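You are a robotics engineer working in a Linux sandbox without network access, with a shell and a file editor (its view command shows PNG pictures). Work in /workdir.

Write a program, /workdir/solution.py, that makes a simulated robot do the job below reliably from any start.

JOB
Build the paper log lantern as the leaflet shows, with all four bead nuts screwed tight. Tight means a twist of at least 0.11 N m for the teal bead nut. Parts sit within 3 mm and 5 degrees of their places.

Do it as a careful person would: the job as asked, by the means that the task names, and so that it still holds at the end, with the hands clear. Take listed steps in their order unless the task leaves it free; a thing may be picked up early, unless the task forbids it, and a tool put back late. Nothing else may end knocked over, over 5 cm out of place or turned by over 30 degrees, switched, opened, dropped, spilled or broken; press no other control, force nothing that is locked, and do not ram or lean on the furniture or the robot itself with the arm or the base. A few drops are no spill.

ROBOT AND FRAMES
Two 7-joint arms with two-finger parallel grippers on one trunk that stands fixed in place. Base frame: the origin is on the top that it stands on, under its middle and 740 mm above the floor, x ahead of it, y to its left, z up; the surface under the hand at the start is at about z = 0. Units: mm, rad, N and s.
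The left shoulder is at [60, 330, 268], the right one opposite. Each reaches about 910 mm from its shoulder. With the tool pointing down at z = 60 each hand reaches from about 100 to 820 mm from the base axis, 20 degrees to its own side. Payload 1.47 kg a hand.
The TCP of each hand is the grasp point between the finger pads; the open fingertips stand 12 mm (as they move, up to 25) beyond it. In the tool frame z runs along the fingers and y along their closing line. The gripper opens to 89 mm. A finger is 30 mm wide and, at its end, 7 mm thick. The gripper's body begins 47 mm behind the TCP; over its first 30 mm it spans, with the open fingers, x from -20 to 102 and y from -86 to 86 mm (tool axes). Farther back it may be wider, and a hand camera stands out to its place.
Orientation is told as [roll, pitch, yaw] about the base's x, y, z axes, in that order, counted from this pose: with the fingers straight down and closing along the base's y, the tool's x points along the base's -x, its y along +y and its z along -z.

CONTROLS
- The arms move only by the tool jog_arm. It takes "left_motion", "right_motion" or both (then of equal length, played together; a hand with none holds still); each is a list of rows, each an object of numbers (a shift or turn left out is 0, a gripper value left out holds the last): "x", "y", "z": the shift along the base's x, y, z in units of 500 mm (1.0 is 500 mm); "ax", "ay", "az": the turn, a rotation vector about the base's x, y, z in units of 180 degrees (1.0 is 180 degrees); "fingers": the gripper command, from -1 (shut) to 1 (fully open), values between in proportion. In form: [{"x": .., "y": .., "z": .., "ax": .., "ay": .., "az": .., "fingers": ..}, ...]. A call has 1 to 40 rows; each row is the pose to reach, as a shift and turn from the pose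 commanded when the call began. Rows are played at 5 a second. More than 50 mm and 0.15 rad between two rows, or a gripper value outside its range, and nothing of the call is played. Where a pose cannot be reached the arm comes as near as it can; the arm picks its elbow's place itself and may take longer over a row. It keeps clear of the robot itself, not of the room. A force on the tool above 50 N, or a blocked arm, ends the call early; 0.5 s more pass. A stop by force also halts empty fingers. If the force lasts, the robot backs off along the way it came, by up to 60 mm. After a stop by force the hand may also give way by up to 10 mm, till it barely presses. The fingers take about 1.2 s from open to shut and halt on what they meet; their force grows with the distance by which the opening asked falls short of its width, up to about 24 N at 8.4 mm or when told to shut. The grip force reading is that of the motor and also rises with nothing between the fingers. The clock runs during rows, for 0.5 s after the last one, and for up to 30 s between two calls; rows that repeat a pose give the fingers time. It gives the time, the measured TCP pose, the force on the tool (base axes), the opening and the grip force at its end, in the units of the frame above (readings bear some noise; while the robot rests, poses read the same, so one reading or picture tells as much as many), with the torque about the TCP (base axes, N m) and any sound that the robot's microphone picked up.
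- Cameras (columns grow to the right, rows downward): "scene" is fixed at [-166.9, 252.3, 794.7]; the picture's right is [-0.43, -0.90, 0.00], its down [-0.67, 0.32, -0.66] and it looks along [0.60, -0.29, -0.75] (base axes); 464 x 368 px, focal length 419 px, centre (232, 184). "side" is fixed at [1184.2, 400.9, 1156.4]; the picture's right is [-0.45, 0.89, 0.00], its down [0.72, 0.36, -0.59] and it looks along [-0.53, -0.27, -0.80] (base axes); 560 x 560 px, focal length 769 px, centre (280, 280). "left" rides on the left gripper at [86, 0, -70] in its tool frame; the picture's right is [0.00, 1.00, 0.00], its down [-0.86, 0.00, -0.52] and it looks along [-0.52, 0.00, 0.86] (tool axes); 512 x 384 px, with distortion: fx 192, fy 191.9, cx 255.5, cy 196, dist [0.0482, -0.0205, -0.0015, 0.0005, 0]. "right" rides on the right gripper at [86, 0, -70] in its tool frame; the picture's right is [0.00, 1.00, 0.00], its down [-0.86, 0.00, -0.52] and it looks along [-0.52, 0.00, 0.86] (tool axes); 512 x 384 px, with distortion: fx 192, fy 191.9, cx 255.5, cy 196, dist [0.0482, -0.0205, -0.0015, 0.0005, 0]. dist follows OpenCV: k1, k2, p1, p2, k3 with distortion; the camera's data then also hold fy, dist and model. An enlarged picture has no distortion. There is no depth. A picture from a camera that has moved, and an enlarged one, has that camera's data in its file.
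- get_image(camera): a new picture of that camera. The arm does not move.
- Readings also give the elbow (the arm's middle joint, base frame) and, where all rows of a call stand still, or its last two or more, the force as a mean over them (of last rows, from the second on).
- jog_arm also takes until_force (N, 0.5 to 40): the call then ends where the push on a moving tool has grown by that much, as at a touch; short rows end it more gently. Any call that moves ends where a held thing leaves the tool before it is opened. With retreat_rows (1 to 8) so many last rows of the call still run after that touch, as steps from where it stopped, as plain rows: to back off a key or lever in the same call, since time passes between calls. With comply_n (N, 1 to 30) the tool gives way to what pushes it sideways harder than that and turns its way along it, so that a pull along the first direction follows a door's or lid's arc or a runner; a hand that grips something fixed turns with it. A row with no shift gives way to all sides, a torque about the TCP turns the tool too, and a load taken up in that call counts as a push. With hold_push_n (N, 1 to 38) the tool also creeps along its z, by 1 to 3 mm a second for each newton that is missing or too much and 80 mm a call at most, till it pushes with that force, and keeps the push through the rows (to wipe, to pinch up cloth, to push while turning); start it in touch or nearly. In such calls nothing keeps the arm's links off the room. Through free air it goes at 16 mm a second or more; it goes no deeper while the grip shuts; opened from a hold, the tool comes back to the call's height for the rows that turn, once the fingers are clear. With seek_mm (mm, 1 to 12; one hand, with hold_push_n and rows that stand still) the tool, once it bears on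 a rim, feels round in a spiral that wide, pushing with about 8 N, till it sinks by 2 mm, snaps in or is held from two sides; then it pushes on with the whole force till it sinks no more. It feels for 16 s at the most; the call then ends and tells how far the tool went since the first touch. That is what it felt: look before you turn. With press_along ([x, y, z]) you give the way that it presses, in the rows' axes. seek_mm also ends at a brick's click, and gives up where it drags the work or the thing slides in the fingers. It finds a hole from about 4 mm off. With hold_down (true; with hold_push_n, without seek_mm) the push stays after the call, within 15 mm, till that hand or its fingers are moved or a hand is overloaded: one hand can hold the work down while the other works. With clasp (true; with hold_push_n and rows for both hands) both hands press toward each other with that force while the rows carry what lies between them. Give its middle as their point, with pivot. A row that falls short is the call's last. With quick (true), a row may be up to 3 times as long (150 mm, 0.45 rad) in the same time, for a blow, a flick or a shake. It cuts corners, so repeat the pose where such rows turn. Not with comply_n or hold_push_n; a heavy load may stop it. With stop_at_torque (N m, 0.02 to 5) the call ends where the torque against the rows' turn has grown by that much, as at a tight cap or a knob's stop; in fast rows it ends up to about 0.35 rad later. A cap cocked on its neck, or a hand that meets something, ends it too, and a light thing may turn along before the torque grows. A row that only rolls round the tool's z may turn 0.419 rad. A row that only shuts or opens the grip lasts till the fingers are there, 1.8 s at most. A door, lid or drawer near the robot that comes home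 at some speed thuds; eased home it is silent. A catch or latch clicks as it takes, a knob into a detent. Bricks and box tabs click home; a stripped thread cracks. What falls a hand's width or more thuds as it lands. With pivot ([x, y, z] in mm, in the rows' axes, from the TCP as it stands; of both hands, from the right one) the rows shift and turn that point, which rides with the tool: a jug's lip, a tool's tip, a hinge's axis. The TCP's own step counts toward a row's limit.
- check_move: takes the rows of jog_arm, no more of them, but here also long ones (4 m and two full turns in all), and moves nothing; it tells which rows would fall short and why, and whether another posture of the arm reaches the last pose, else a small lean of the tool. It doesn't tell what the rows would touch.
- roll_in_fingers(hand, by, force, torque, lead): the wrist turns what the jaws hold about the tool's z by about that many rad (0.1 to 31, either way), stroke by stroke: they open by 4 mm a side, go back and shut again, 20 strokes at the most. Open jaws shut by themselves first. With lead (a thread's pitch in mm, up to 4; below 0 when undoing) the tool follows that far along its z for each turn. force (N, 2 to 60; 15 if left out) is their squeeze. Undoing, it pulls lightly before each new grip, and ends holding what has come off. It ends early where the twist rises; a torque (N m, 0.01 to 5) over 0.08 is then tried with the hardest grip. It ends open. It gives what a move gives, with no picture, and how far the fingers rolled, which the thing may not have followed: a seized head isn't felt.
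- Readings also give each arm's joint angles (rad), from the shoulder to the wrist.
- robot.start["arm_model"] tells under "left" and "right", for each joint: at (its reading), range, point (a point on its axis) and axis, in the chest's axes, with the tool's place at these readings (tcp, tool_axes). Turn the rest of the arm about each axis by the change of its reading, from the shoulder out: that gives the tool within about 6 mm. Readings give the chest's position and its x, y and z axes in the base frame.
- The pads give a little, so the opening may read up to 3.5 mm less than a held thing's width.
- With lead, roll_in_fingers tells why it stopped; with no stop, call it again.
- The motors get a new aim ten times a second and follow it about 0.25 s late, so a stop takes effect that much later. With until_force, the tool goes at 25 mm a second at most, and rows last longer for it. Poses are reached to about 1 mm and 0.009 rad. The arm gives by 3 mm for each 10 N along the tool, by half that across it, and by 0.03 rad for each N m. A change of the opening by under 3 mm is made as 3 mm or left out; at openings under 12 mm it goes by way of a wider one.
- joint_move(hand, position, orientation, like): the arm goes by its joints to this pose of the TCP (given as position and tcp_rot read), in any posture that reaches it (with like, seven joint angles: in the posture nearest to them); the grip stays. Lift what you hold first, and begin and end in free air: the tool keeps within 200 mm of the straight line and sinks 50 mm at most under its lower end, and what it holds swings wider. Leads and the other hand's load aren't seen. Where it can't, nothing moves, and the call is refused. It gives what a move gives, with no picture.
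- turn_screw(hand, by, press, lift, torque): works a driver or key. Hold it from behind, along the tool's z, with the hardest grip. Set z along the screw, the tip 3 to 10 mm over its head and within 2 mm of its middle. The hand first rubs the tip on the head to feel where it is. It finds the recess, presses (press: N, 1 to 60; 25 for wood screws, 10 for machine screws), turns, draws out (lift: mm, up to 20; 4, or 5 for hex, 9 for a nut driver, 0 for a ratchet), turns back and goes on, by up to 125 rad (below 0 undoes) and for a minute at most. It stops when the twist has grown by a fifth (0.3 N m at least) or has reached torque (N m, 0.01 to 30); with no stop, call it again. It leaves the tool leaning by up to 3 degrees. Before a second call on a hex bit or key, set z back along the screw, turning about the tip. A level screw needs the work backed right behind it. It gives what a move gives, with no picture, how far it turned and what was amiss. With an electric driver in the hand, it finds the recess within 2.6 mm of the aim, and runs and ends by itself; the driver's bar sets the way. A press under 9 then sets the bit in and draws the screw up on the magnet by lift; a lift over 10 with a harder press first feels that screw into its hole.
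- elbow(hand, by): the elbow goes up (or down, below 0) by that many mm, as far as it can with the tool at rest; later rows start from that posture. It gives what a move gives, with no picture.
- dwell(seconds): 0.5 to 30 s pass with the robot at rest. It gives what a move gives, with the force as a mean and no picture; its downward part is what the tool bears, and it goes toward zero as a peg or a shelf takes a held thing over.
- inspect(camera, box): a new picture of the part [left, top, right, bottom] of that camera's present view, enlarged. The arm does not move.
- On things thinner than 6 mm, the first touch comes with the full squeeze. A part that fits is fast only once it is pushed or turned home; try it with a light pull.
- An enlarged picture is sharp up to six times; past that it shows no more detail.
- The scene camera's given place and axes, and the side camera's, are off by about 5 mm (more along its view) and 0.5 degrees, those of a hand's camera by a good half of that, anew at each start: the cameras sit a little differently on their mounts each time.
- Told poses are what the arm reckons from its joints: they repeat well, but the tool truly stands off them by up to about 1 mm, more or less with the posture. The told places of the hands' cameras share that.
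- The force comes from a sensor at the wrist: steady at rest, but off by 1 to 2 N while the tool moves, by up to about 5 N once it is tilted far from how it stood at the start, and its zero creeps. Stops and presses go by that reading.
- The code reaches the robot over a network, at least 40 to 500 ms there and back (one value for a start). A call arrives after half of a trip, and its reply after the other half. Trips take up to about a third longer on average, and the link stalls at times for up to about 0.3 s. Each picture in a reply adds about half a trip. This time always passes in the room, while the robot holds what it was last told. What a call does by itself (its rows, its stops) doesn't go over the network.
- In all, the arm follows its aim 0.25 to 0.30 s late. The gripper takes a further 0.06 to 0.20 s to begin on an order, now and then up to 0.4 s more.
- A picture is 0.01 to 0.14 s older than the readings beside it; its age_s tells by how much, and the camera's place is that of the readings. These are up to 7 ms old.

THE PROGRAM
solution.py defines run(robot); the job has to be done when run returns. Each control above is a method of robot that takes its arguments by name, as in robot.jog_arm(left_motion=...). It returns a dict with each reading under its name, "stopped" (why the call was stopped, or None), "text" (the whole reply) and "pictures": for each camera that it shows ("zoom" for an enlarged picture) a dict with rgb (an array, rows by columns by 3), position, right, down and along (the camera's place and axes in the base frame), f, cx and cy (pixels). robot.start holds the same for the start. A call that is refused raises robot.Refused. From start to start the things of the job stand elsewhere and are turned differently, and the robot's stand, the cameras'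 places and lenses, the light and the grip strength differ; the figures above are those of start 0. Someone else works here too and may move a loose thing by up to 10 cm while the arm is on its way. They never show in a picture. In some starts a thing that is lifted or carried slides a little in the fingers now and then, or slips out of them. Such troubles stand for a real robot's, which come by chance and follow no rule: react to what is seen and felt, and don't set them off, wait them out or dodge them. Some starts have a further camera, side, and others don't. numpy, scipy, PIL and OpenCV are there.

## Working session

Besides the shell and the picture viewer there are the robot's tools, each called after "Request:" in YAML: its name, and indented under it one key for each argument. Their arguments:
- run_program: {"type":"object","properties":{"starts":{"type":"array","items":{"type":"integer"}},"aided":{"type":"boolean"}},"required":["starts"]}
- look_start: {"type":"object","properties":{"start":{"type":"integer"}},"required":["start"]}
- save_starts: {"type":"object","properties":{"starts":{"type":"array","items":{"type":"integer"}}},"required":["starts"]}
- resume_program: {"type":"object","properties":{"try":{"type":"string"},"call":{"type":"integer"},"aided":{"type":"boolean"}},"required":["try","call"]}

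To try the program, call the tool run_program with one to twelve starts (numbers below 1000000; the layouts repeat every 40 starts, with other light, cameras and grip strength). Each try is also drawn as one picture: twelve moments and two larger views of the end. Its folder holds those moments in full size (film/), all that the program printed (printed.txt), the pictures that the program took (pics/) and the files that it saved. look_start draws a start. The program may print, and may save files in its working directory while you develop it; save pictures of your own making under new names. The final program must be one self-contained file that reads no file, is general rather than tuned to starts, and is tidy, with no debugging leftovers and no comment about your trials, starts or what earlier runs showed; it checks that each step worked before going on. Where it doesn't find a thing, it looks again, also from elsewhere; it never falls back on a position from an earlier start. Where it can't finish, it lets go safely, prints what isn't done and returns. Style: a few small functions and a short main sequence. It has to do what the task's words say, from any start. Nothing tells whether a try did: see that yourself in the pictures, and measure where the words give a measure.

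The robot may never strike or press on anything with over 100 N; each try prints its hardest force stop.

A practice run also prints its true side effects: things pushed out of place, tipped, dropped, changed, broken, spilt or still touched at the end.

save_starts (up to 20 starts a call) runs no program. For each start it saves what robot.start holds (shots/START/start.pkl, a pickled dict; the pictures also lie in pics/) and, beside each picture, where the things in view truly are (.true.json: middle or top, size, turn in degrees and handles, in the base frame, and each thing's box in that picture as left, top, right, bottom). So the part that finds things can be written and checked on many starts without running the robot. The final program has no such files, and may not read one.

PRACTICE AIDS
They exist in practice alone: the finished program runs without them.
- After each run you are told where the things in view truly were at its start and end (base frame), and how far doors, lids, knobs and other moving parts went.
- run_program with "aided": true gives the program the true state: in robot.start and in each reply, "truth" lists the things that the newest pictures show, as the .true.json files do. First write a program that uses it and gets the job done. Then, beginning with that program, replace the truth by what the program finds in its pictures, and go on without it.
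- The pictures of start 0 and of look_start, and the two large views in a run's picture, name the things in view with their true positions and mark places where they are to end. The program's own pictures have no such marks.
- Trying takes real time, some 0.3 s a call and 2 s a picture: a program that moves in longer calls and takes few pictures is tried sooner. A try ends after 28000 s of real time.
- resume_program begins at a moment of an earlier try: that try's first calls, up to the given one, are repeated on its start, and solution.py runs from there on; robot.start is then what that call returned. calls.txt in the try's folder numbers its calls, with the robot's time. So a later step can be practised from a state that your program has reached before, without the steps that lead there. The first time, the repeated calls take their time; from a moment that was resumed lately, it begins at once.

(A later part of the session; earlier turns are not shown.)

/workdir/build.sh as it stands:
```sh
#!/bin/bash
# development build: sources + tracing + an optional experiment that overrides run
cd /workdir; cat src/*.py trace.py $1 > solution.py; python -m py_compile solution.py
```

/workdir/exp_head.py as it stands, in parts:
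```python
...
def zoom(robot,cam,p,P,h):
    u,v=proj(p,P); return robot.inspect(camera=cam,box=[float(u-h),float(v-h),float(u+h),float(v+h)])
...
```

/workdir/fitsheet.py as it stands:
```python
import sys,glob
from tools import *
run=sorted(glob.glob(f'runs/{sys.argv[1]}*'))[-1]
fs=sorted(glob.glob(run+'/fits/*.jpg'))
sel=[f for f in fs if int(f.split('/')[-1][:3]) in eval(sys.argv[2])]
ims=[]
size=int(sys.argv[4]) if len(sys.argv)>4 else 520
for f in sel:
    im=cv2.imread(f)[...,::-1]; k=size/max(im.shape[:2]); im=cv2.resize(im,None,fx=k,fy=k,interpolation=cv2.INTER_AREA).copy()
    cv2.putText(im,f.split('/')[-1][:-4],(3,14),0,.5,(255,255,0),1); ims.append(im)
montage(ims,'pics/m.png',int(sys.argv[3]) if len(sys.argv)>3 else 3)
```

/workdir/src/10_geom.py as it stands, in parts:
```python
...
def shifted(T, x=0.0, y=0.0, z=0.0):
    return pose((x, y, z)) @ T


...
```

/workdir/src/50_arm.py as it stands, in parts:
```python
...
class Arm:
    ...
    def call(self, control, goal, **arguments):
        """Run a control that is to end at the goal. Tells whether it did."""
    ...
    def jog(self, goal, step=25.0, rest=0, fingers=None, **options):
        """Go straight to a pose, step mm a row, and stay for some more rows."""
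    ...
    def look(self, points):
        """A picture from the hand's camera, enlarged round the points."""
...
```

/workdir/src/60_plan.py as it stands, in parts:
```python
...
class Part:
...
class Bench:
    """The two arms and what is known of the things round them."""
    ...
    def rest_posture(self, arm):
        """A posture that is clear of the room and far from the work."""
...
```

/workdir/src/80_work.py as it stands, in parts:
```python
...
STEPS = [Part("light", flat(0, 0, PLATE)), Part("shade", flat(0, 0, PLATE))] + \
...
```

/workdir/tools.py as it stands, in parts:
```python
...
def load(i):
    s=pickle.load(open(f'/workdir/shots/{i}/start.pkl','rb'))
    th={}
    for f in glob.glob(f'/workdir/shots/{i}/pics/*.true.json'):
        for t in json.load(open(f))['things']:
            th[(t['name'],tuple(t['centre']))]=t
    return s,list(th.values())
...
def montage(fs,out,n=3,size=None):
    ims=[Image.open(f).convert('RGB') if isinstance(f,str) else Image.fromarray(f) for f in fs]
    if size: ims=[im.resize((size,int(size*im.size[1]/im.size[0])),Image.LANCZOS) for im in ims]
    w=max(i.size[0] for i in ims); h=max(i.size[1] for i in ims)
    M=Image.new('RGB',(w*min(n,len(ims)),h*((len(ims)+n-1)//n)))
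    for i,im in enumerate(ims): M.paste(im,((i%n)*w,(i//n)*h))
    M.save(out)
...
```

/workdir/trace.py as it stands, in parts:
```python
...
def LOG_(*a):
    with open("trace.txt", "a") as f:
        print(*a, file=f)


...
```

View /workdir/runs/013_start12/film.png

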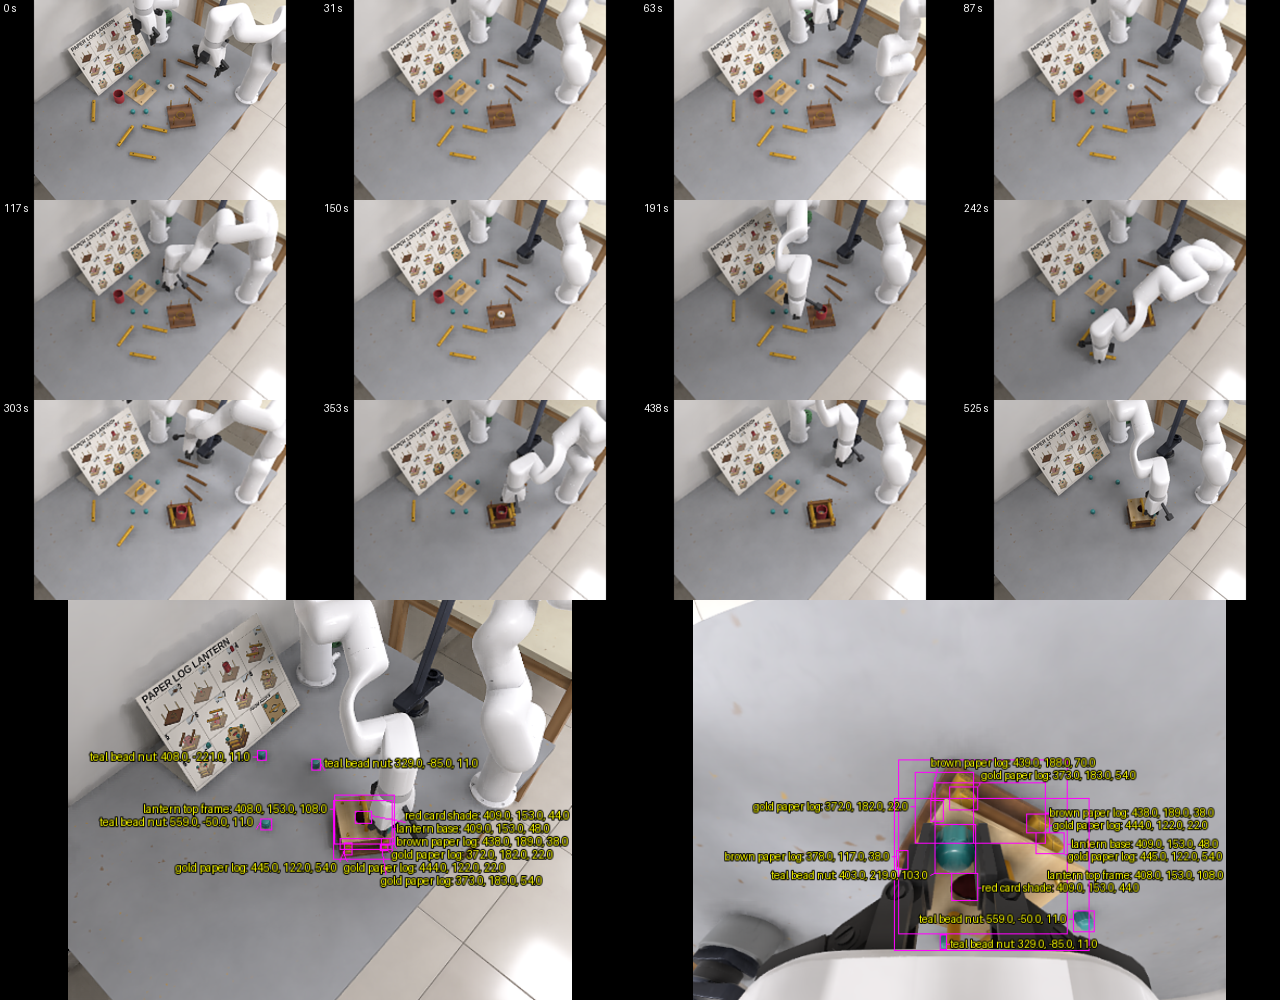

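```bash
cd /workdir; grep -n -A200 "FETCH shade right" runs/013_start12/trace.txt | grep -v joint_move | cut -c1-230 | sed 's/jog_arm //; s/f=None //' | head -90
```

```text
51:FETCH shade right [ 552. -159.] 1
55-  [151.9] r 2 rows to [0. 0. 0.]  ->  p=[279.5, -329.9, 420.0] r=[-0.002, 0.004, -3.14] F=[0.1, 0.0, 0.3] M=[0.0, 0.03, 0.0] w=68.0/0.1 
57-  [158.6] r 4 rows to [  0.  -0. -80.]  ->  p=[552.6, -159.1, 120.2] r=[0.002, 0.0, -2.88] F=[0.1, 0.0, 0.3] M=[0.0, 0.02, -0.02] w=68.0/0.1 
58-  #10 locate shade share=1.00 at [ 552.8 -159.2   -0. ] yaw=0.0 moved [ 0.81 -0.18 -0.  ] [-0. -0.  0.]
59-  [160.3] r 2 rows to [  0.8  -0.2 -30. ]  ->  p=[552.7, -159.4, 90.1] r=[0.0, 0.0, -2.879] F=[0.1, 0.0, 0.4] M=[0.01, 0.02, -0.01] w=68.0/0.1 
60-  [163.3] r 11 rows to [  0.   0. -40.] {'until_force': 5} ->  p=[553.1, -159.2, 50.0] r=[0.002, 0.0, -2.88] F=[0.3, -0.2, 0.3] M=[0.02, 0.04, 0.0] w=68.0/0.0 
61-  [165.5] r 2 rows to [0. 0. 0.]  ->  p=[553.1, -159.3, 50.0] r=[0.0, 0.0, -2.88] F=[-0.1, 0.0, 0.5] M=[0.01, 0.01, -0.01] w=53.2/12.7 
62-  [168.6] r 11 rows to [  0.   0. 150.]  ->  p=[552.9, -158.8, 199.3] r=[0.0, 0.0, -2.88] F=[0.1, -0.1, 0.0] M=[0.01, 0.01, 0.0] w=53.2/12.6 
64-  #11 locate base share=0.82 at [408.5 153.7  -0. ] yaw=50.4 moved [ 1.16 -0.59 -0.  ] [-0.   0.   0.1]
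65-  #12 held shade share=0.89 at [407.3 153.  149.7] yaw=50.4 moved [-0.24 -1.28  0.52] [ 0.  -0.2 -0. ]
66-  [172.9] r 2 rows to [  0.4   1.6 -45.5]  ->  p=[407.9, 154.2, 154.0] r=[-0.002, -0.004, -2.264] F=[0.3, 0.0, 0.4] M=[0.0, 0.06, 0.0] w=53.2/12.2 
67-  [174.5] r 4 rows to [  0.   0. -51.]  ->  p=[408.2, 154.1, 103.1] r=[0.0, -0.004, -2.264] F=[0.4, -0.1, 0.1] M=[0.02, 0.06, 0.0] w=53.2/12.2 
68-  [180.8] r 27 rows to [  0.    0.  -39.7] {'until_force': 4} ->  p=[408.1, 154.7, 64.0] r=[0.0, -0.004, -2.264] F=[-0.1, -0.1, 2.0] M=[-0.03, 0.03, 0.0] w=53.2/12.2 
69-   seat shade True 0.4306737373305687
70-  [182.4] r 2 rows to [0. 0. 0.]  ->  p=[407.9, 154.4, 63.5] r=[0.0, -0.004, -2.264] F=[0.2, 0.0, 0.4] M=[0.01, 0.03, 0.0] w=62.8/0.2 
71-  [186.1] r 14 rows to [  0.    0.  131.4]  ->  p=[407.7, 154.6, 195.2] r=[0.0, -0.002, -2.264] F=[0.2, 0.0, 0.6] M=[0.0, 0.03, 0.0] w=62.8/0.0 
72-FETCH gold right [546. 116.] 1
73-  [188.5] r 2 rows to [0. 0. 0.]  ->  p=[407.8, 154.5, 194.8] r=[0.0, -0.004, -2.264] F=[0.2, 0.1, 0.3] M=[-0.01, 0.04, -0.01] w=27.6/0.0 
75-  [194.0] r 4 rows to [  9. -12. -80.]  ->  p=[554.9, 103.8, 96.1] r=[-0.002, 0.002, -1.049] F=[0.4, -0.2, 0.0] M=[0.03, 0.05, 0.01] w=27.6/0.0 
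76-  #13 locate gold share=1.00 at [554.9 104.8  -0. ] yaw=118.3 moved [ 0.78 -0.3  -0.  ] [-0.  -0.  -1.7]
77-  [195.8] r 2 rows to [ -0.1   0.8 -30. ]  ->  p=[554.3, 105.0, 66.8] r=[-0.002, 0.002, -1.078] F=[0.0, 0.0, 0.5] M=[-0.01, 0.0, 0.0] w=27.6/0.0 
78-  [198.8] r 11 rows to [  0.   0. -40.] {'until_force': 5} ->  p=[554.7, 104.8, 26.9] r=[-0.002, 0.002, -1.078] F=[0.1, -0.3, 0.4] M=[0.05, 0.02, 0.01] w=27.6/0.1 
79-  [200.6] r 2 rows to [0. 0. 0.]  ->  p=[554.6, 104.6, 26.7] r=[-0.002, 0.002, -1.078] F=[0.1, -0.2, 0.4] M=[0.03, 0.0, 0.0] w=18.0/24.6 
80-  [203.7] r 11 rows to [  0.   0. 150.]  ->  p=[554.9, 104.6, 176.4] r=[-0.002, 0.002, -1.078] F=[-0.1, -0.2, 0.0] M=[0.04, -0.01, 0.0] w=18.0/24.1 
82-  [207.9] r 3 rows to [ 36.2 -29.9 -25. ]  ->  p=[407.8, 154.0, 151.4] r=[0.003, 0.002, -2.262] F=[-0.1, -0.1, 0.2] M=[0.03, -0.01, 0.0] w=18.0/24.4 
83-  #14 locate base share=0.81 at [408.4 153.8  -0. ] yaw=50.4 moved [ 0.09  0.17 -0.  ] [ 0.  0. -0.]
84-  #15 held gold share=0.93 at [409.5 154.9 125.3] yaw=50.2 moved [ 1.76 -0.63  0.44] [-0.2 -0.7 -0.2]
85-  [210.4] r 3 rows to [-37.6  29.3 -20.4]  ->  p=[371.1, 182.5, 130.3] r=[-0.005, -0.012, -2.258] F=[0.1, -0.2, 0.1] M=[0.06, 0.03, -0.01] w=18.0/24.2 
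86-  [211.7] r 2 rows to [ 0.  0. -5.]  ->  p=[371.5, 183.1, 126.3] r=[-0.007, -0.012, -2.257] F=[0.1, 0.1, 0.2] M=[0.0, 0.01, 0.0] w=18.0/24.3 
87-  [215.9] r 17 rows to [  0.   0. -25.] {'until_force': 4} ->  p=[371.0, 183.1, 101.2] r=[-0.007, -0.012, -2.257] F=[0.2, -0.1, 0.1] M=[0.03, 0.04, 0.0] w=18.0/24.0 
88-   seat gold True 0.11610689660886919
89-  [217.6] r 2 rows to [0. 0. 0.]  ->  p=[371.0, 183.2, 101.1] r=[-0.007, -0.012, -2.257] F=[0.1, -0.2, 0.5] M=[0.03, 0.02, 0.0] w=26.0/0.1 
90-  [220.4] r 10 rows to [ 0.   0.  93.9]  ->  p=[371.2, 183.2, 195.5] r=[-0.007, -0.01, -2.257] F=[0.0, 0.0, 0.1] M=[0.0, 0.01, 0.0] w=26.0/0.0 
91-FETCH gold left [699. 161.] 1
94-  [226.7] l 2 rows to [0. 0. 0.]  ->  p=[-64.3, 603.0, 419.7] r=[0.0, 0.0, -1.14] F=[0.5, 0.4, 0.4] M=[-0.06, 0.08, 0.01] w=28.8/0.0 
97-  [235.6] l 4 rows to [ -0.  -0. -80.]  ->  p=[698.8, 160.9, 96.8] r=[-0.002, 0.0, 2.093] F=[0.2, 0.5, 0.4] M=[-0.08, 0.02, 0.01] w=28.8/0.1 
98-  #16 locate gold share=1.00 at [697.5 161.2  -0. ] yaw=121.8 moved [ 0.96  1.16 -0.  ] [0.  0.  1.8]
99-  [237.3] l 2 rows to [ -1.5   0.2 -30. ]  ->  p=[698.1, 161.1, 67.2] r=[-0.002, 0.0, 2.124] F=[0.4, 0.1, 0.5] M=[-0.01, 0.06, 0.02] w=28.8/0.1 
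100-  [240.3] l 11 rows to [  0.   0. -40.] {'until_force': 5} ->  p=[697.7, 161.5, 26.5] r=[-0.002, 0.0, 2.124] F=[0.4, 0.4, 0.1] M=[-0.06, 0.06, 0.01] w=28.8/0.1 
101-  [242.0] l 2 rows to [0. 0. 0.]  ->  p=[697.6, 161.6, 26.5] r=[0.0, 0.0, 2.124] F=[0.2, 0.2, 0.2] M=[-0.04, 0.03, 0.01] w=18.0/24.7 
102-  [245.0] l 11 rows to [  0.   0. 150.]  ->  p=[697.3, 161.2, 176.6] r=[0.0, -0.002, 2.124] F=[0.6, 0.3, -0.3] M=[-0.06, 0.07, 0.01] w=18.0/25.2 
104-  [248.8] l 3 rows to [-36.2  29.9 -25. ]  ->  p=[408.7, 153.9, 151.7] r=[-0.003, 0.003, 0.88] F=[0.6, 0.1, 0.3] M=[-0.02, 0.08, 0.0] w=18.0/24.4 
105-  #17 locate base share=0.87 at [407.4 153.8  -0. ] yaw=50.4 moved [-0.72  0.81 -0.  ] [ 0.  -0.  -0.1]
106-  #18 held gold share=0.87 at [407.7 153.1 125.7] yaw=50.3 moved [-1.21  0.36  0.49] [-0.8  0.6 -0.1]
107-  [251.4] l 3 rows to [ 36.3 -29.8 -20.5]  ->  p=[444.7, 123.8, 130.4] r=[0.012, -0.014, 0.88] F=[0.2, 0.5, 0.2] M=[-0.08, 0.03, 0.0] w=18.0/24.4 
108-  [252.6] l 2 rows to [ 0.  0. -5.]  ->  p=[445.1, 123.5, 125.9] r=[0.014, -0.012, 0.879] F=[0.1, 0.2, 0.4] M=[-0.02, 0.01, 0.01] w=18.0/24.4 
109-  [256.9] l 17 rows to [  0.   0. -25.] {'until_force': 4} ->  p=[445.1, 123.8, 101.4] r=[0.014, -0.012, 0.879] F=[0.5, 0.1, 0.1] M=[-0.02, 0.06, 0.01] w=18.0/25.0 
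110-   seat gold True 0.3877896717976199
111-  [258.9] l 2 rows to [0. 0. 0.]  ->  p=[445.1, 123.8, 101.5] r=[0.014, -0.012, 0.879] F=[0.4, 0.3, 0.2] M=[-0.04, 0.04, 0.01] w=26.0/0.1 
112-  [261.7] l 10 rows to [ 0.  0. 94.]  ->  p=[444.3, 124.1, 195.5] r=[0.012, -0.012, 0.88] F=[0.2, 0.5, 0.2] M=[-0.07, 0.03, 0.01] w=26.0/0.2 
113-FETCH brown left [ 222. -124.] 1
114-  [263.6] l 2 rows to [0. 0. 0.]  ->  p=[444.3, 124.0, 195.4] r=[0.014, -0.012, 0.879] F=[0.3, 0.5, 0.4] M=[-0.06, 0.04, 0.02] w=28.8/0.1 
116-  [269.7] l 4 rows to [  3.  -3. -80.]  ->  p=[224.6, -126.5, 96.9] r=[0.0, 0.0, 0.784] F=[0.4, 0.6, 0.2] M=[-0.09, 0.06, 0.02] w=28.8/0.0 
117-  #19 locate brown share=1.00 at [ 224.7 -125.7   -0. ] yaw=41.1 moved [ 0.75  1.12 -0.  ] [-0.   0.  -3.9]
118-  [271.4] l 2 rows to [ -0.3   1.3 -30. ]  ->  p=[224.6, -125.8, 66.8] r=[0.002, -0.002, 0.723] F=[0.3, 0.0, 0.6] M=[-0.01, 0.05, 0.02] w=28.8/0.0 
119-  [274.3] l 10 rows to [  0.   0. -40.] {'until_force': 5} ->  p=[224.8, -125.6, 26.5] r=[0.002, -0.002, 0.714] F=[0.2, 0.6, 0.4] M=[-0.1, 0.01, 0.02] w=28.8/0.0 
120-  [275.9] l 2 rows to [0. 0. 0.]  ->  p=[224.9, -125.9, 26.6] r=[0.001, -0.002, 0.716] F=[0.4, 0.5, 0.7] M=[-0.1, 0.03, 0.02] w=18.0/22.8 
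121-  [278.8] l 10 rows to [  0.   0. 150.]  ->  p=[224.9, -125.2, 176.6] r=[0.001, -0.001, 0.714] F=[0.5, 0.3, 0.1] M=[-0.04, 0.06, 0.01] w=18.0/23.3 
123-  [282.5] l 3 rows to [ 30.   36.2 -25. ]  ->  p=[407.6, 154.3, 152.0] r=[-0.002, 0.003, 2.449] F=[0.4, 0.6, 0.2] M=[-0.08, 0.04, 0.03] w=18.0/23.3 
124-  #20 locate base share=0.83 at [407.7 153.6  -0. ] yaw=50.5 moved [ 0.08 -0.36 -0.  ] [ 0.  -0.   0.1]
125-  #21 held brown share=0.83 at [408.3 153.1 126.4] yaw=140.1 moved [-1.22  0.55  0.85] [ 0.6  1.  -0.2]
126-  [285.0] l 3 rows to [-30.  -35.7 -20.8]  ->  p=[377.2, 118.0, 130.9] r=[-0.005, -0.015, 2.456] F=[0.3, 0.4, 0.1] M=[-0.07, 0.04, 0.02] w=18.0/23.4 
127-  [286.2] l 2 rows to [ 0.  0. -5.]  ->  p=[377.2, 118.2, 126.0] r=[-0.014, -0.016, 2.456] F=[0.1, 0.2, 0.0] M=[-0.03, 0.02, 0.01] w=18.0/23.1 
128-  [290.5] l 17 rows to [  0.   0. -25.] {'until_force': 4} ->  p=[377.2, 117.6, 101.3] r=[-0.012, -0.016, 2.456] F=[0.5, 0.4, 0.0] M=[-0.12, 0.03, 0.0] w=18.0/22.9 
129-   seat brown True 0.6353979545655477
130-  [291.9] l 2 rows to [0. 0. 0.]  ->  p=[377.2, 117.6, 101.3] r=[-0.012, -0.016, 2.456] F=[0.3, 0.7, 0.2] M=[-0.1, 0.05, 0.01] w=26.0/0.0 
131-  [294.8] l 10 rows to [ 0.   0.  94.3]  ->  p=[377.5, 118.4, 195.3] r=[-0.012, -0.016, 2.456] F=[0.2, 0.1, 0.3] M=[-0.02, 0.02, 0.0] w=26.0/0.0 
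132-FETCH brown left [108. -46.] 1
133-  [296.6] l 2 rows to [0. 0. 0.]  ->  p=[377.6, 118.4, 195.1] r=[-0.012, -0.016, 2.456] F=[0.2, 0.0, 0.3] M=[-0.01, 0.03, 0.0] w=28.8/0.2 
135-  [302.7] l 4 rows to [  0.   3. -80.]  ->  p=[107.8, -43.5, 96.6] r=[-0.003, -0.004, 1.832] F=[0.4, 0.7, 0.6] M=[-0.11, 0.05, 0.02] w=28.8/0.0 
136-  #22 locate brown share=1.00 at [108.1 -45.   -0. ] yaw=106.4 moved [-1.91  0.43 -0.  ] [0.  0.  1.4]
137-  [304.4] l 2 rows to [  0.1  -2.  -30. ]  ->  p=[108.4, -45.5, 66.5] r=[-0.003, -0.002, 1.85] F=[0.6, 0.2, 0.6] M=[-0.03, 0.08, 0.01] w=28.8/0.1 
138-  [307.5] l 11 rows to [  0.   0. -40.] {'until_force': 5} ->  p=[108.2, -45.5, 26.8] r=[-0.004, -0.002, 1.859] F=[0.4, 0.5, 0.6] M=[-0.07, 0.05, 0.01] w=28.8/0.1 
139-  [309.3] l 2 rows to [0. 0. 0.]  ->  p=[108.1, -45.5, 26.9] r=[-0.004, -0.002, 1.859] F=[0.5, 0.6, 0.6] M=[-0.09, 0.06, 0.01] w=18.0/23.0 
140-  [312.4] l 11 rows to [  0.   0. 150.]  ->  p=[107.6, -45.2, 176.6] r=[-0.004, -0.002, 1.859] F=[0.4, 0.5, -0.1] M=[-0.08, 0.06, 0.01] w=18.0/23.3 
142-  [316.2] l 3 rows to [-29.9 -36.3 -25. ]  ->  p=[407.5, 153.6, 151.9] r=[0.0, 0.002, 2.452] F=[0.3, 0.4, 0.1] M=[-0.07, 0.04, 0.01] w=18.0/23.3 
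143-  #23 locate base share=0.86 at [407.9 153.6  -0. ] yaw=50.5 moved [ 0.13 -0.15 -0.  ] [ 0. -0.  0.]
144-  #24 held brown share=0.83 at [408.7 153.1 126.2] yaw=140.3 moved [-1.16 -0.39  0.82] [ 0.3  1.  -0.2]
145-  [318.7] l 3 rows to [ 29.2  36.3 -20.8]  ->  p=[436.8, 190.0, 131.1] r=[-0.009, -0.016, 2.459] F=[0.2, 0.3, 0.1] M=[-0.04, 0.03, 0.02] w=18.0/23.3 
146-  [319.9] l 2 rows to [ 0.  0. -5.]  ->  p=[436.6, 189.9, 125.8] r=[-0.01, -0.016, 2.459] F=[0.6, 0.4, 0.4] M=[-0.06, 0.1, 0.03] w=18.0/23.2 
147-  [324.2] l 17 rows to [  0.   0. -25.] {'until_force': 4} ->  p=[437.1, 189.7, 100.4] r=[-0.009, -0.018, 2.459] F=[0.4, 0.4, 0.1] M=[-0.06, 0.06, 0.02] w=18.0/23.6 
148-   seat brown True -0.2925320231873627
149-  [325.6] l 2 rows to [0. 0. 0.]  ->  p=[437.2, 189.6, 100.6] r=[-0.01, -0.016, 2.459] F=[0.3, 0.3, 0.3] M=[-0.04, 0.04, 0.02] w=26.0/0.1 
150-  [328.5] l 10 rows to [ 0.   0.  94.3]  ->  p=[436.6, 189.5, 195.4] r=[-0.01, -0.016, 2.459] F=[0.2, 0.2, 0.2] M=[-0.04, 0.04, 0.01] w=26.0/0.1 
151-FETCH gold left [678.  23.] 1
152-  [330.2] l 2 rows to [0. 0. 0.]  ->  p=[436.6, 189.6, 195.0] r=[-0.01, -0.016, 2.459] F=[0.2, 0.2, 0.2] M=[-0.03, 0.03, 0.01] w=29.2/0.0 
154-  [335.8] l 4 rows to [  0.  -0. -80.]  ->  p=[677.9, 22.6, 96.7] r=[0.0, -0.003, -3.009] F=[0.4, 0.5, 0.1] M=[-0.08, 0.07, 0.01] w=29.2/0.0 
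155-  #25 locate gold share=0.95 at [680.6  23.7  -0. ] yaw=11.0 moved [ 2.65  0.37 -0.  ] [-0.  -0.   3.5]
156-  [337.5] l 2 rows to [  2.6   0.7 -30. ]  ->  p=[680.9, 23.5, 67.8] r=[0.0, -0.004, -2.955] F=[0.5, 0.4, 0.4] M=[-0.07, 0.07, 0.01] w=29.2/0.0 
157-  [340.6] l 11 rows to [  0.   0. -40.] {'until_force': 5} ->  p=[680.6, 23.9, 26.2] r=[0.0, -0.006, -2.955] F=[0.1, -0.1, 0.1] M=[0.0, 0.02, 0.01] w=29.2/0.0 
```

```bash
cd /workdir; ls pics runs/003_start0/pics/*.png | tr '\n' ' '; echo; tail -28 runs/013_start12/trace.txt | cut -c1-230 | sed 's/jog_arm //; s/f=None //'; cat leafview.py; tail -5 runs/013_start12/calls.txt
```

```text
runs/003_start0/pics/000_left.png runs/003_start0/pics/000_right.png runs/003_start0/pics/000_scene.png runs/003_start0/pics/000_side.png runs/003_start0/pics/001_zoom.png runs/003_start0/pics/002_zoom.png runs/003_start0/pics/003_zoom.png runs/003_start0/pics/004_zoom.png runs/003_start0/pics/005_zoom.png runs/003_start0/pics/006_zoom.png runs/003_start0/pics/007_zoom.png runs/003_start0/pics/008_zoom.png runs/003_start0/pics/009_zoom.png runs/003_start0/pics/010_zoom.png runs/003_start0/pics/011_zoom.png runs/003_start0/pics/012_zoom.png  pics: leaflet.png m.png m_scene.png top0.png top1.png top2.png 
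  [479.2] r 11 rows to [  0.   0. -40.] {'until_force': 5} ->  p=[441.3, -109.8, 65.2] r=[0.0, 0.0, -3.091] F=[-0.3, -0.3, 0.4] M=[0.05, -0.05, 0.0] w=26.0/0.0 
  [481.0] r 2 rows to [0. 0. 0.]  ->  p=[441.3, -109.8, 65.1] r=[0.0, 0.0, -3.091] F=[-0.3, -0.2, 0.1] M=[0.02, -0.04, 0.0] w=11.6/26.1 
  [484.1] r 11 rows to [  0.   0. 150.]  ->  p=[440.5, -109.4, 215.3] r=[0.0, 0.002, -3.091] F=[0.1, 0.0, -0.6] M=[0.0, 0.01, -0.01] w=11.6/25.3 
  [486.0] r joint_move   ->  p=[409.0, 153.8, 214.5] r=[0.003, -0.002, -2.262] F=[0.2, -0.2, -0.3] M=[0.03, 0.03, -0.02] w=11.6/26.0 
  #38 locate base share=0.70 at [408.7 153.1  -0. ] yaw=49.7 moved [-0.37 -0.21 -0.  ] [-0.   0.  -0.8]
  #39 held frame share=0.86 at [409.2 153.1 149.2] yaw=50.1 moved [-0.29 -0.36 -0.41] [ 0.  -0.3 -0.3]
  [488.4] r 2 rows to [  0.    0.3 -44.6]  ->  p=[409.2, 153.7, 170.7] r=[-0.003, -0.003, -2.273] F=[-0.2, -0.4, -0.1] M=[0.07, -0.02, -0.01] w=11.6/25.7 
  [489.6] r 2 rows to [ 0.  0. -5.]  ->  p=[409.2, 153.9, 165.5] r=[-0.003, -0.003, -2.273] F=[0.0, -0.1, -0.2] M=[0.03, 0.01, 0.0] w=11.6/25.7 
  [493.5] r 15 rows to [  0.    0.  -21.7] {'until_force': 4} ->  p=[409.1, 154.2, 143.6] r=[-0.003, -0.003, -2.273] F=[-0.2, -0.2, 0.2] M=[0.05, -0.06, 0.0] w=11.6/26.1 
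   seat frame True -0.028260739802618673
  [494.9] r 2 rows to [0. 0. 0.]  ->  p=[409.1, 154.2, 143.6] r=[-0.003, -0.003, -2.273] F=[0.0, -0.3, 0.1] M=[0.06, 0.0, -0.01] w=19.6/0.0 
  [497.0] r 6 rows to [ 0.   0.  51.4]  ->  p=[408.7, 153.9, 195.2] r=[-0.003, -0.003, -2.273] F=[0.0, -0.2, 0.0] M=[0.05, 0.02, 0.0] w=19.6/0.1 
FETCH nut right [510.   2.] 1
  [500.5] r 2 rows to [0. 0. 0.]  ->  p=[408.7, 154.0, 195.0] r=[-0.003, -0.003, -2.273] F=[-0.2, -0.2, 0.1] M=[0.04, -0.03, -0.01] w=35.6/0.0 
  [503.0] r joint_move   ->  p=[509.8, 3.3, 177.5] r=[0.004, -0.004, -2.618] F=[-0.1, 0.0, 0.1] M=[0.0, 0.0, -0.01] w=35.6/0.1 
  [506.6] r 4 rows to [  0.  -0. -80.]  ->  p=[510.4, 2.2, 97.5] r=[0.002, 0.002, -2.62] F=[0.1, -0.1, 0.0] M=[0.0, 0.02, -0.01] w=35.6/0.1 
  #40 locate nut share=0.88 at [511.8   0.8  -0. ] yaw=-0.0 moved [ 1.79 -1.2  -0.  ] [-0. -0. -0.]
  [508.4] r 2 rows to [  1.8  -1.2 -30. ]  ->  p=[511.6, 0.8, 68.3] r=[0.002, 0.0, -2.62] F=[0.0, 0.1, -0.1] M=[-0.01, 0.0, 0.0] w=35.6/0.0 
  [511.4] r 11 rows to [  0.   0. -40.] {'until_force': 5} ->  p=[511.9, 1.0, 27.6] r=[0.002, 0.0, -2.62] F=[0.1, -0.1, 0.1] M=[0.02, 0.02, 0.0] w=35.6/0.2 
  [513.0] r 2 rows to [0. 0. 0.]  ->  p=[512.1, 1.1, 27.9] r=[0.002, 0.002, -2.62] F=[0.1, -0.2, 0.4] M=[0.03, 0.0, 0.0] w=24.8/21.9 
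  [516.1] r 11 rows to [  0.   0. 150.]  ->  p=[511.7, 0.9, 177.9] r=[0.002, 0.0, -2.62] F=[0.0, -0.1, 0.2] M=[0.03, 0.0, -0.02] w=24.8/22.2 
  [518.8] r joint_move   ->  p=[404.0, 218.7, 177.7] r=[0.001, 0.0, -1.75] F=[-0.1, -0.3, 0.1] M=[0.05, -0.02, 0.0] w=24.8/22.1 
  #41 locate base share=0.74 at [409.2 152.4  -0. ] yaw=49.7 moved [-0.25 -0.79 -0.  ] [-0.  0. -0.]
  #42 held nut share=0.97 at [404.6 217.1 150. ] yaw=79.7 moved [-1.43 -0.8   0.19] [-0.1  0.3  0. ]
  [521.9] r 2 rows to [ -0.    0.7 -45.2]  ->  p=[403.2, 220.2, 132.1] r=[-0.002, 0.005, -1.751] F=[-0.2, -0.1, -0.3] M=[0.02, -0.02, 0.0] w=24.8/22.2 
  [523.1] r 2 rows to [ 0.  0. -5.]  ->  p=[403.3, 220.2, 127.7] r=[-0.002, 0.005, -1.751] F=[0.1, 0.1, 0.0] M=[-0.02, 0.01, -0.01] w=24.8/22.2 
  [525.0] r 5 rows to [ 0.  0. -7.] {'until_force': 4} ->  p=[403.6, 220.4, 120.1] r=[-0.002, 0.005, -1.751] F=[0.1, -0.2, -0.1] M=[0.04, 0.03, -0.01] w=24.8/23.0 
   seat nut True -0.5726250821626309
from dettest import *
L=pickle.load(open('leaf.pkl','rb'))
ims=[]; P=[]
for i in range(40):
    s,th=load(i); I=inv(L[i])
    for t in th: P.append(apply(I,np.array([t['centre']]))[0,:2])
    print(i,apply(I,np.array([[60,330,0],[60,-330,0.]]))[:,:2].round().tolist(),end='; ')
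    if i in(0,1,2,3,5,8,30,29,38,23,33,11):
        X,Y=np.meshgrid(np.arange(-900,900,4.),np.arange(450,-900,-4.)); W=apply(L[i],np.stack([X,Y,0*X],-1).reshape(-1,3)).reshape(X.shape+(3,))
        st=[]
        for v in views_of(s):
            uv=v.project(W); ok=v.contains(uv)&(v.sample(v.cover(v.hiding),uv)<=-99)&((W-v.camera[:3,3])@v.camera[:3,2]>20)
            st.append(np.where(ok[...,None],v.sample(v.rgb,uv),np.nan))
        im=np.nan_to_num(np.nanmean(st,0)).astype(np.uint8).copy()
        for x in range(-800,801,200): cv2.line(im,((x+900)//4,0),((x+900)//4,400),(255,0,0) if x==0 else (0,0,255),1)
        for y in range(-800,401,200): cv2.line(im,(0,(450-y)//4),(450,(450-y)//4),(255,0,0) if y==0 else (0,0,255),1)
        cv2.putText(im,str(i),(5,15),0,.5,(255,255,0)); ims.append(im)
P=np.array(P); print(P.min(0),P.max(0)); print([p.round().tolist() for p in P if p[1]>-30])
montage(ims,'pics/m.png',4)
265 519.0 s inspect
266 519.6 s inspect
267 521.9 s jog_arm
268 523.1 s jog_arm
269 525.0 s jog_arm
```

View /workdir/pics/leaflet.png

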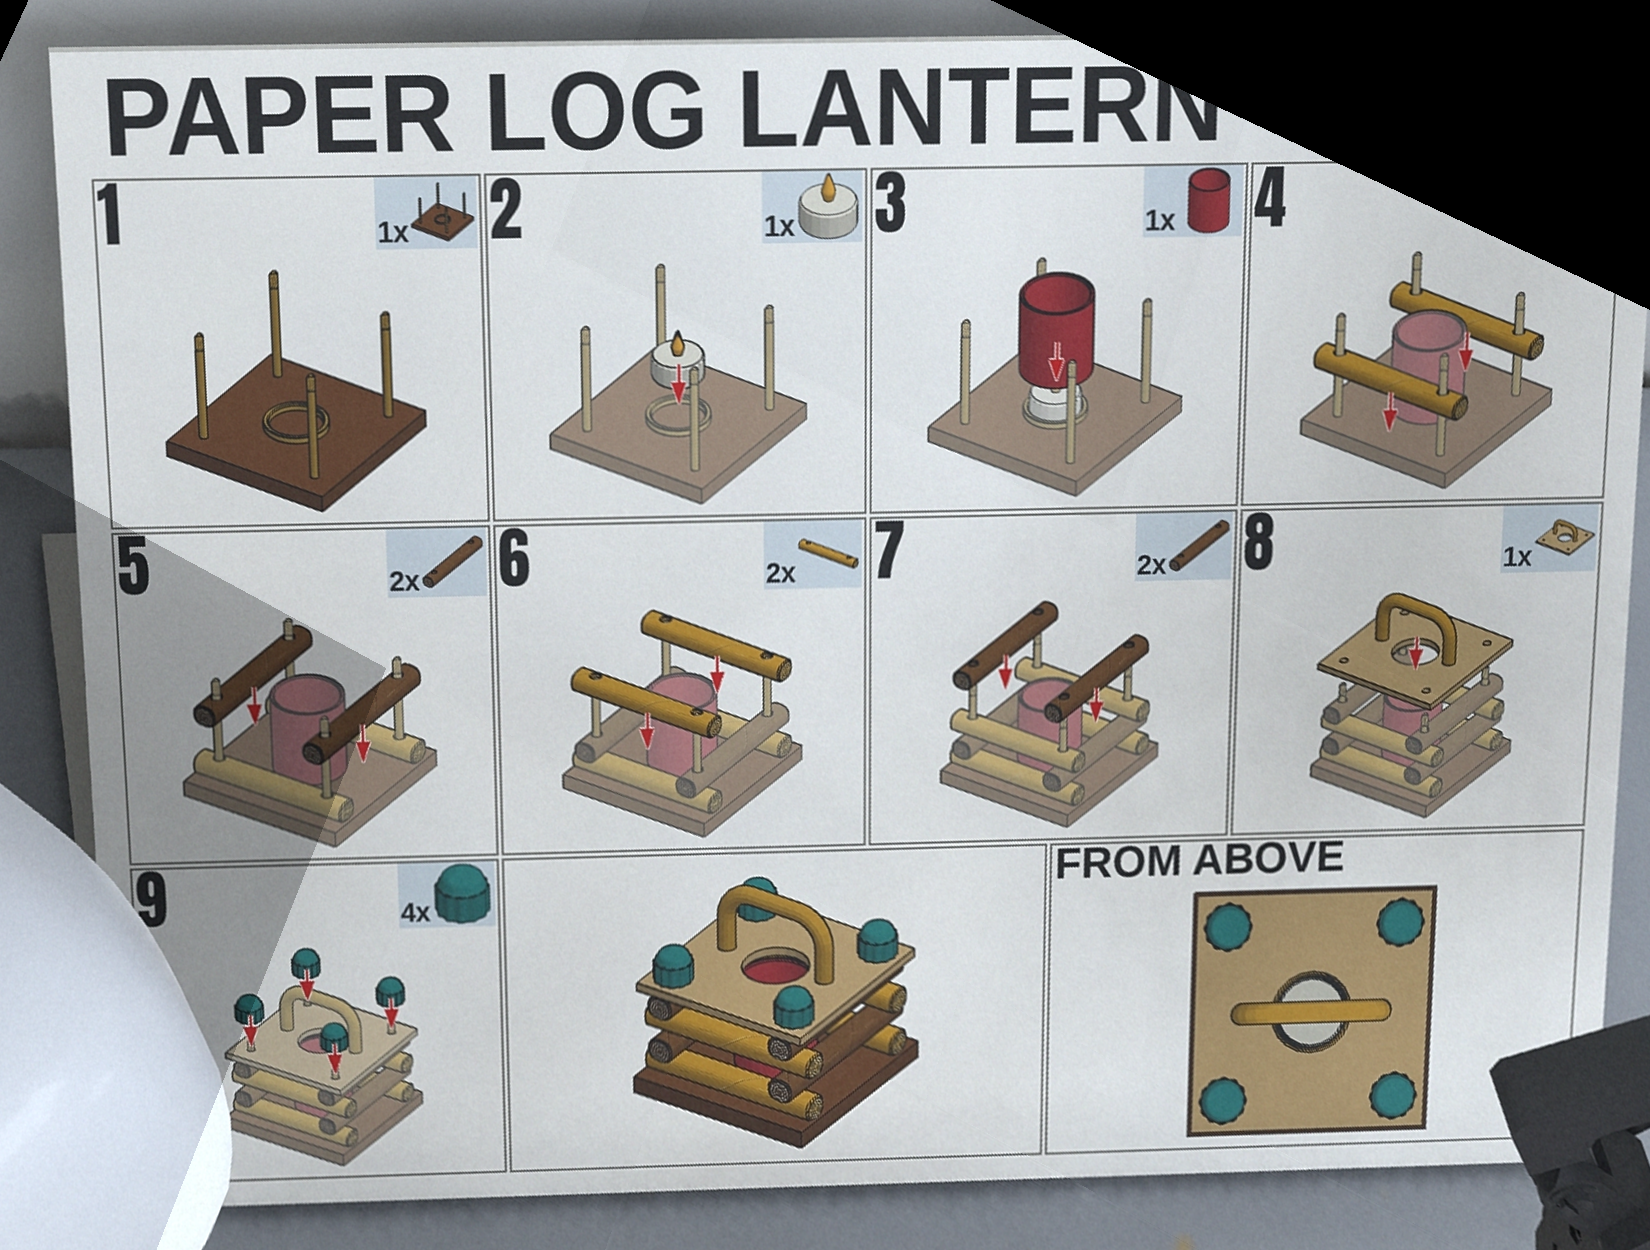

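```bash
cd /workdir; python fitsheet.py 013 '[8,14,15,20,21,35,36,38,39,40,41,42]' 4 400
```

```text
(no output)
```

View /workdir/pics/m.png

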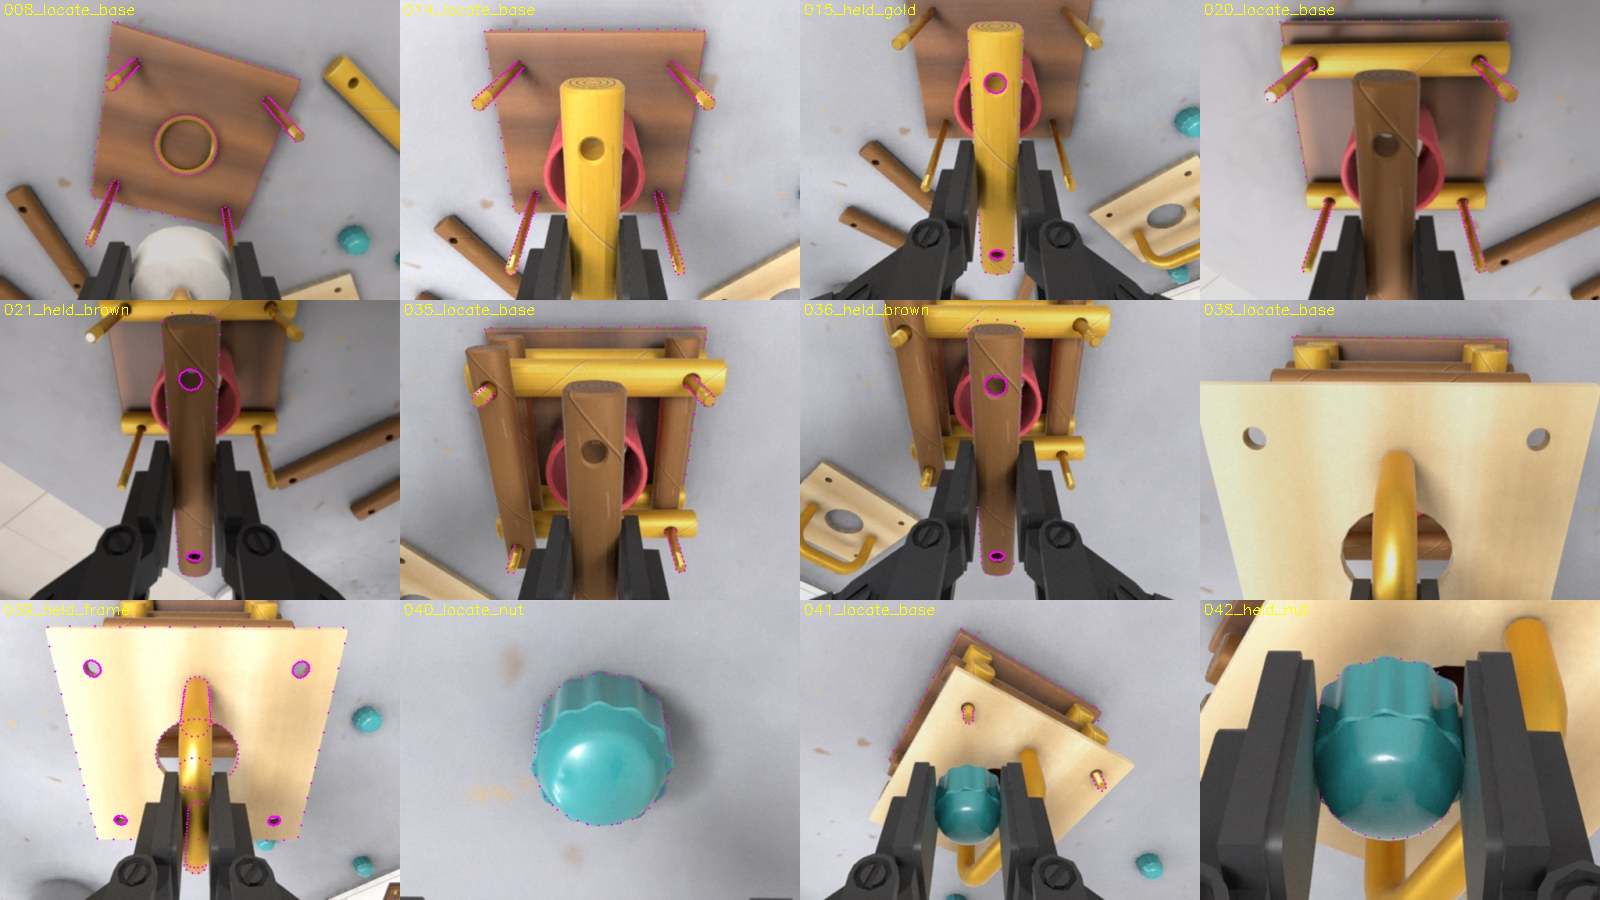

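```bash
cd /workdir; cp runs/013_start12/state.pkl state12.pkl; python - <<'E'
import pickle
s=pickle.load(open('/workdir/shots/12/start.pkl','rb'))
print([k for k in s]); print(s['arm_model']['right']['range'])
E
cat > exp_nut.py <<'E'
import pickle
def resume(robot, start=12, state="/workdir/state12.pkl"):
    first = pickle.load(open(f"/workdir/shots/{start}/start.pkl", "rb"))
    now = dict(robot.start)
    robot.start = first
    bench = Bench(robot)
    bench.readings.update(now)
    leaflet, base, mounts, loose, name, held = pickle.load(open(state, "rb"))
    bench.leaflet, bench.base, bench.built = leaflet, Part("base", base), STEPS[:11]
    for a, m in zip(bench.arms, mounts):
        a.mount, a.aim = m, a.tool
        a.resting = bench.rest_posture(a)
    for k, T in loose:
        bench.loose.append(Part(k, T)); bench.loose[-1].trust = 1
    arm = bench.arms[name == "right"]
    arm.held = Part("nut", held)
    return bench, arm
def roll(arm, **k):
    arm.call("roll_in_fingers", arm.aim, hand=arm.name, **k)
    LOG_("      ", [l for l in arm.readings["text"].split("\n") if not l.startswith(("left", "right", "chest"))])
def run(robot):
    bench, arm = resume(robot)
    arm.jog(shifted(arm.aim, z=-10), 1.0, until_force=3)
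    arm.jog(arm.aim, rest=3)
    arm.look(np.vstack(bench.base.clouds))
    for k in range(3):
        roll(arm, by=6.28, force=15, torque=0.15, lead=1.5)
        arm.look(np.vstack(bench.base.clouds))
E
./build.sh exp_nut.py
```

```text
['stopped', 'text', 'time_s', 'left_position', 'left_tcp_rot', 'left_contact_force', 'left_moment', 'left_grip_width', 'left_finger_force', 'left_joint angles', 'left_elbow', 'right_position', 'right_tcp_rot', 'right_contact_force', 'right_moment', 'right_grip_width', 'right_finger_force', 'right_joint angles', 'right_elbow', 'chest position', 'chest axes', 'pictures', 'arm_model']
[[-3.05433, 3.05433], [-2.02458, 2.05949], [-3.05433, 3.05433], [-0.05236, 3.15905], [-3.05433, 3.05433], [-1.65806, 3.10669], [-3.05433, 3.05433]]
```

Request:
resume_program:
  try: "013_start12"
  call: 269

```text
start 12: the program ran to its end; ended at 609 s after 9 calls; force stops 0; side effects: none; picture: runs/014_start12/film.png
truly, at the start (base frame, mm): lantern base middle [407.0, 153.0, 48.0], turned -40.0 degrees; battery tea light middle [305.0, -6.0, 18.0], turned 3.0 degrees; red card shade middle [552.0, -160.0, 30.0], turned -89.0 degrees; gold paper log middle [698.0, 161.0, 8.0], turned -58.0 degrees; gold paper log middle [695.0, -206.0, 8.0], turned -132.0 degrees; brown paper log middle [109.0, -46.0, 8.0], turned -74.0 degrees; brown paper log middle [252.0, 111.0, 8.0], turned -96.0 degrees; gold paper log middle [554.0, 104.0, 8.0], turned 118.0 degrees; gold paper log middle [681.0, 23.0, 8.0], turned -169.0 degrees; brown paper log middle [225.0, -126.0, 8.0], turned 41.0 degrees; brown paper log middle [169.0, 69.0, 8.0], turned -82.0 degrees; lantern top frame middle [440.0, -110.0, 30.0], turned 3.0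 degrees; teal bead nut middle [559.0, -50.0, 11.0], turned 150.0 degrees; teal bead nut middle [511.0, 0.0, 11.0], turned -27.0 degrees; teal bead nut middle [408.0, -221.0, 11.0], turned 87.0 degrees; teal bead nut middle [329.0, -85.0, 11.0], turned 177.0 degrees
truly, at the end (base frame, mm): lantern base middle [408.0, 155.0, 48.0], turned -41.0 degrees; battery tea light middle [409.0, 156.0, 32.0], turned -24.0 degrees; red card shade middle [408.0, 156.0, 44.0], turned -55.0 degrees; gold paper log middle [443.0, 124.0, 22.0], turned -131.0 degrees; gold paper log middle [444.0, 124.0, 54.0], turned -131.0 degrees; brown paper log middle [439.0, 190.0, 38.0], turned -41.0 degrees; brown paper log middle [378.0, 120.0, 70.0], turned -41.0 degrees; gold paper log middle [373.0, 186.0, 22.0], turned 49.0 degrees; gold paper log middle [373.0, 186.0, 54.0], turned -131.0 degrees; brown paper log middle [377.0, 120.0, 38.0], turned 139.0 degrees; brown paper log middle [439.0, 190.0, 70.0], turned -41.0 degrees; lantern top frame middle [408.0, 156.0, 108.0], turned 49.0 degrees; teal bead nut middle [559.0, -50.0, 11.0], turned 150.0 degrees; teal bead nut middle [404.0, 221.0, 98.0], turned 24.0 degrees; teal bead nut middle [408.0, -221.0, 11.0], turned 87.0 degrees; teal bead nut middle [329.0, -85.0, 11.0], turned 177.0 degrees
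```

```bash
cd /workdir; cat runs/014_start12/trace.txt | cut -c1-600; python -c "
from tools import *
montage(sorted(glob.glob('runs/014_start12/pics/*zoom.png'))[-4:],'pics/m.png',4,400)"
```

```text
  [528.0] r jog_arm 11 rows to [  0.   0. -10.] f=None {'until_force': 3} -> stopped in row 7 (right hand): the force on the tool changed by as much as was asked; the commanded pose now lies on the row's line, as far along as the tool got p=[403.3, 220.7, 117.7] r=[-0.002, 0.005, -1.751] F=[-0.4, 0.1, 0.8] M=[0.01, -0.05, -0.02] w=24.8/21.7 
  [529.6] r jog_arm 4 rows to [0. 0. 0.] f=None  ->  p=[403.3, 220.7, 117.7] r=[-0.002, 0.005, -1.751] F=[-0.2, -0.1, 0.6] M=[0.01, -0.04, -0.01] w=24.8/22.1 
  [550.1] r roll_in_fingers  {'by': 6.28, 'force': 15, 'torque': 0.15, 'lead': 1.5} ->  p=[402.6, 220.9, 116.8] r=[-0.004, -0.005, 1.389] F=[-0.2, -0.5, 0.2] M=[0.07, -0.02, -0.01] w=38.0/0.0 {'fingers rolled': 6.283, 'strokes': 3}
       ['time_s: 550.1', 'fingers rolled: 6.283', 'strokes: 3']
  [579.4] r roll_in_fingers  {'by': 6.28, 'force': 15, 'torque': 0.15, 'lead': 1.5} ->  p=[402.6, 220.3, 116.1] r=[-0.005, 0.002, 1.393] F=[-0.1, -0.2, -0.1] M=[0.03, -0.02, -0.01] w=38.0/0.1 {'fingers rolled': 6.283, 'strokes': 3}
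       ['time_s: 579.4', 'fingers rolled: 6.283', 'strokes: 3']
  [608.3] r roll_in_fingers  {'by': 6.28, 'force': 15, 'torque': 0.15, 'lead': 1.5} ->  p=[404.3, 222.1, 115.7] r=[0.004, 0.002, 1.395] F=[0.0, -0.1, 0.0] M=[0.02, -0.01, -0.01] w=38.0/0.0 {'fingers rolled': 6.283, 'strokes': 3}
       ['time_s: 608.3', 'fingers rolled: 6.283', 'strokes: 3']
```

View /workdir/pics/m.png

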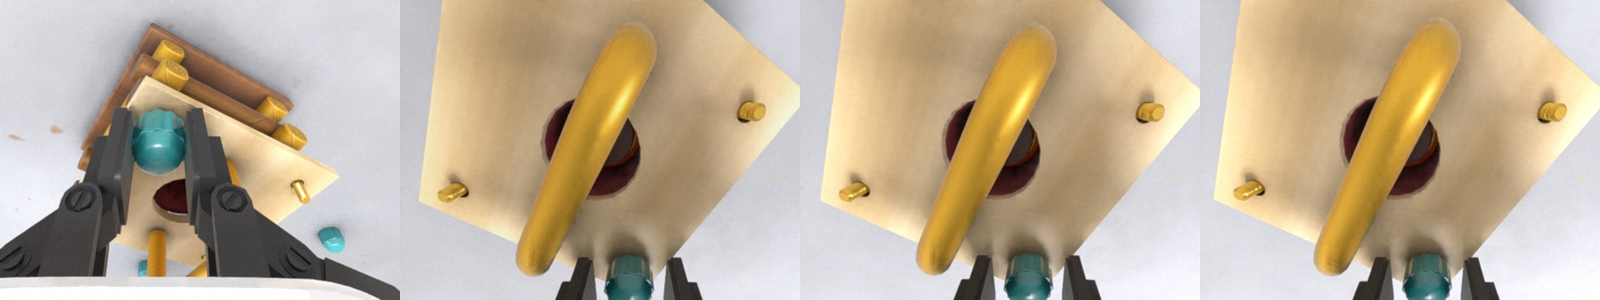

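```bash
cd /workdir; python - <<'E'
s=open('exp_nut.py').read()
s=s[:s.index('def run(')]
open('exp_res.py','w').write(s)
E
cat exp_res.py - > exp_nut.py <<'E'
def run(robot):
    bench, arm = resume(robot)
    arm.jog(shifted(arm.aim, z=-10), 1.0, until_force=3)
    for k in range(3):
        roll(arm, by=31, force=15, torque=0.15, lead=1.0)
        arm.look(np.vstack(bench.base.clouds))
E
./build.sh exp_nut.py
```

```text
(no output)
```

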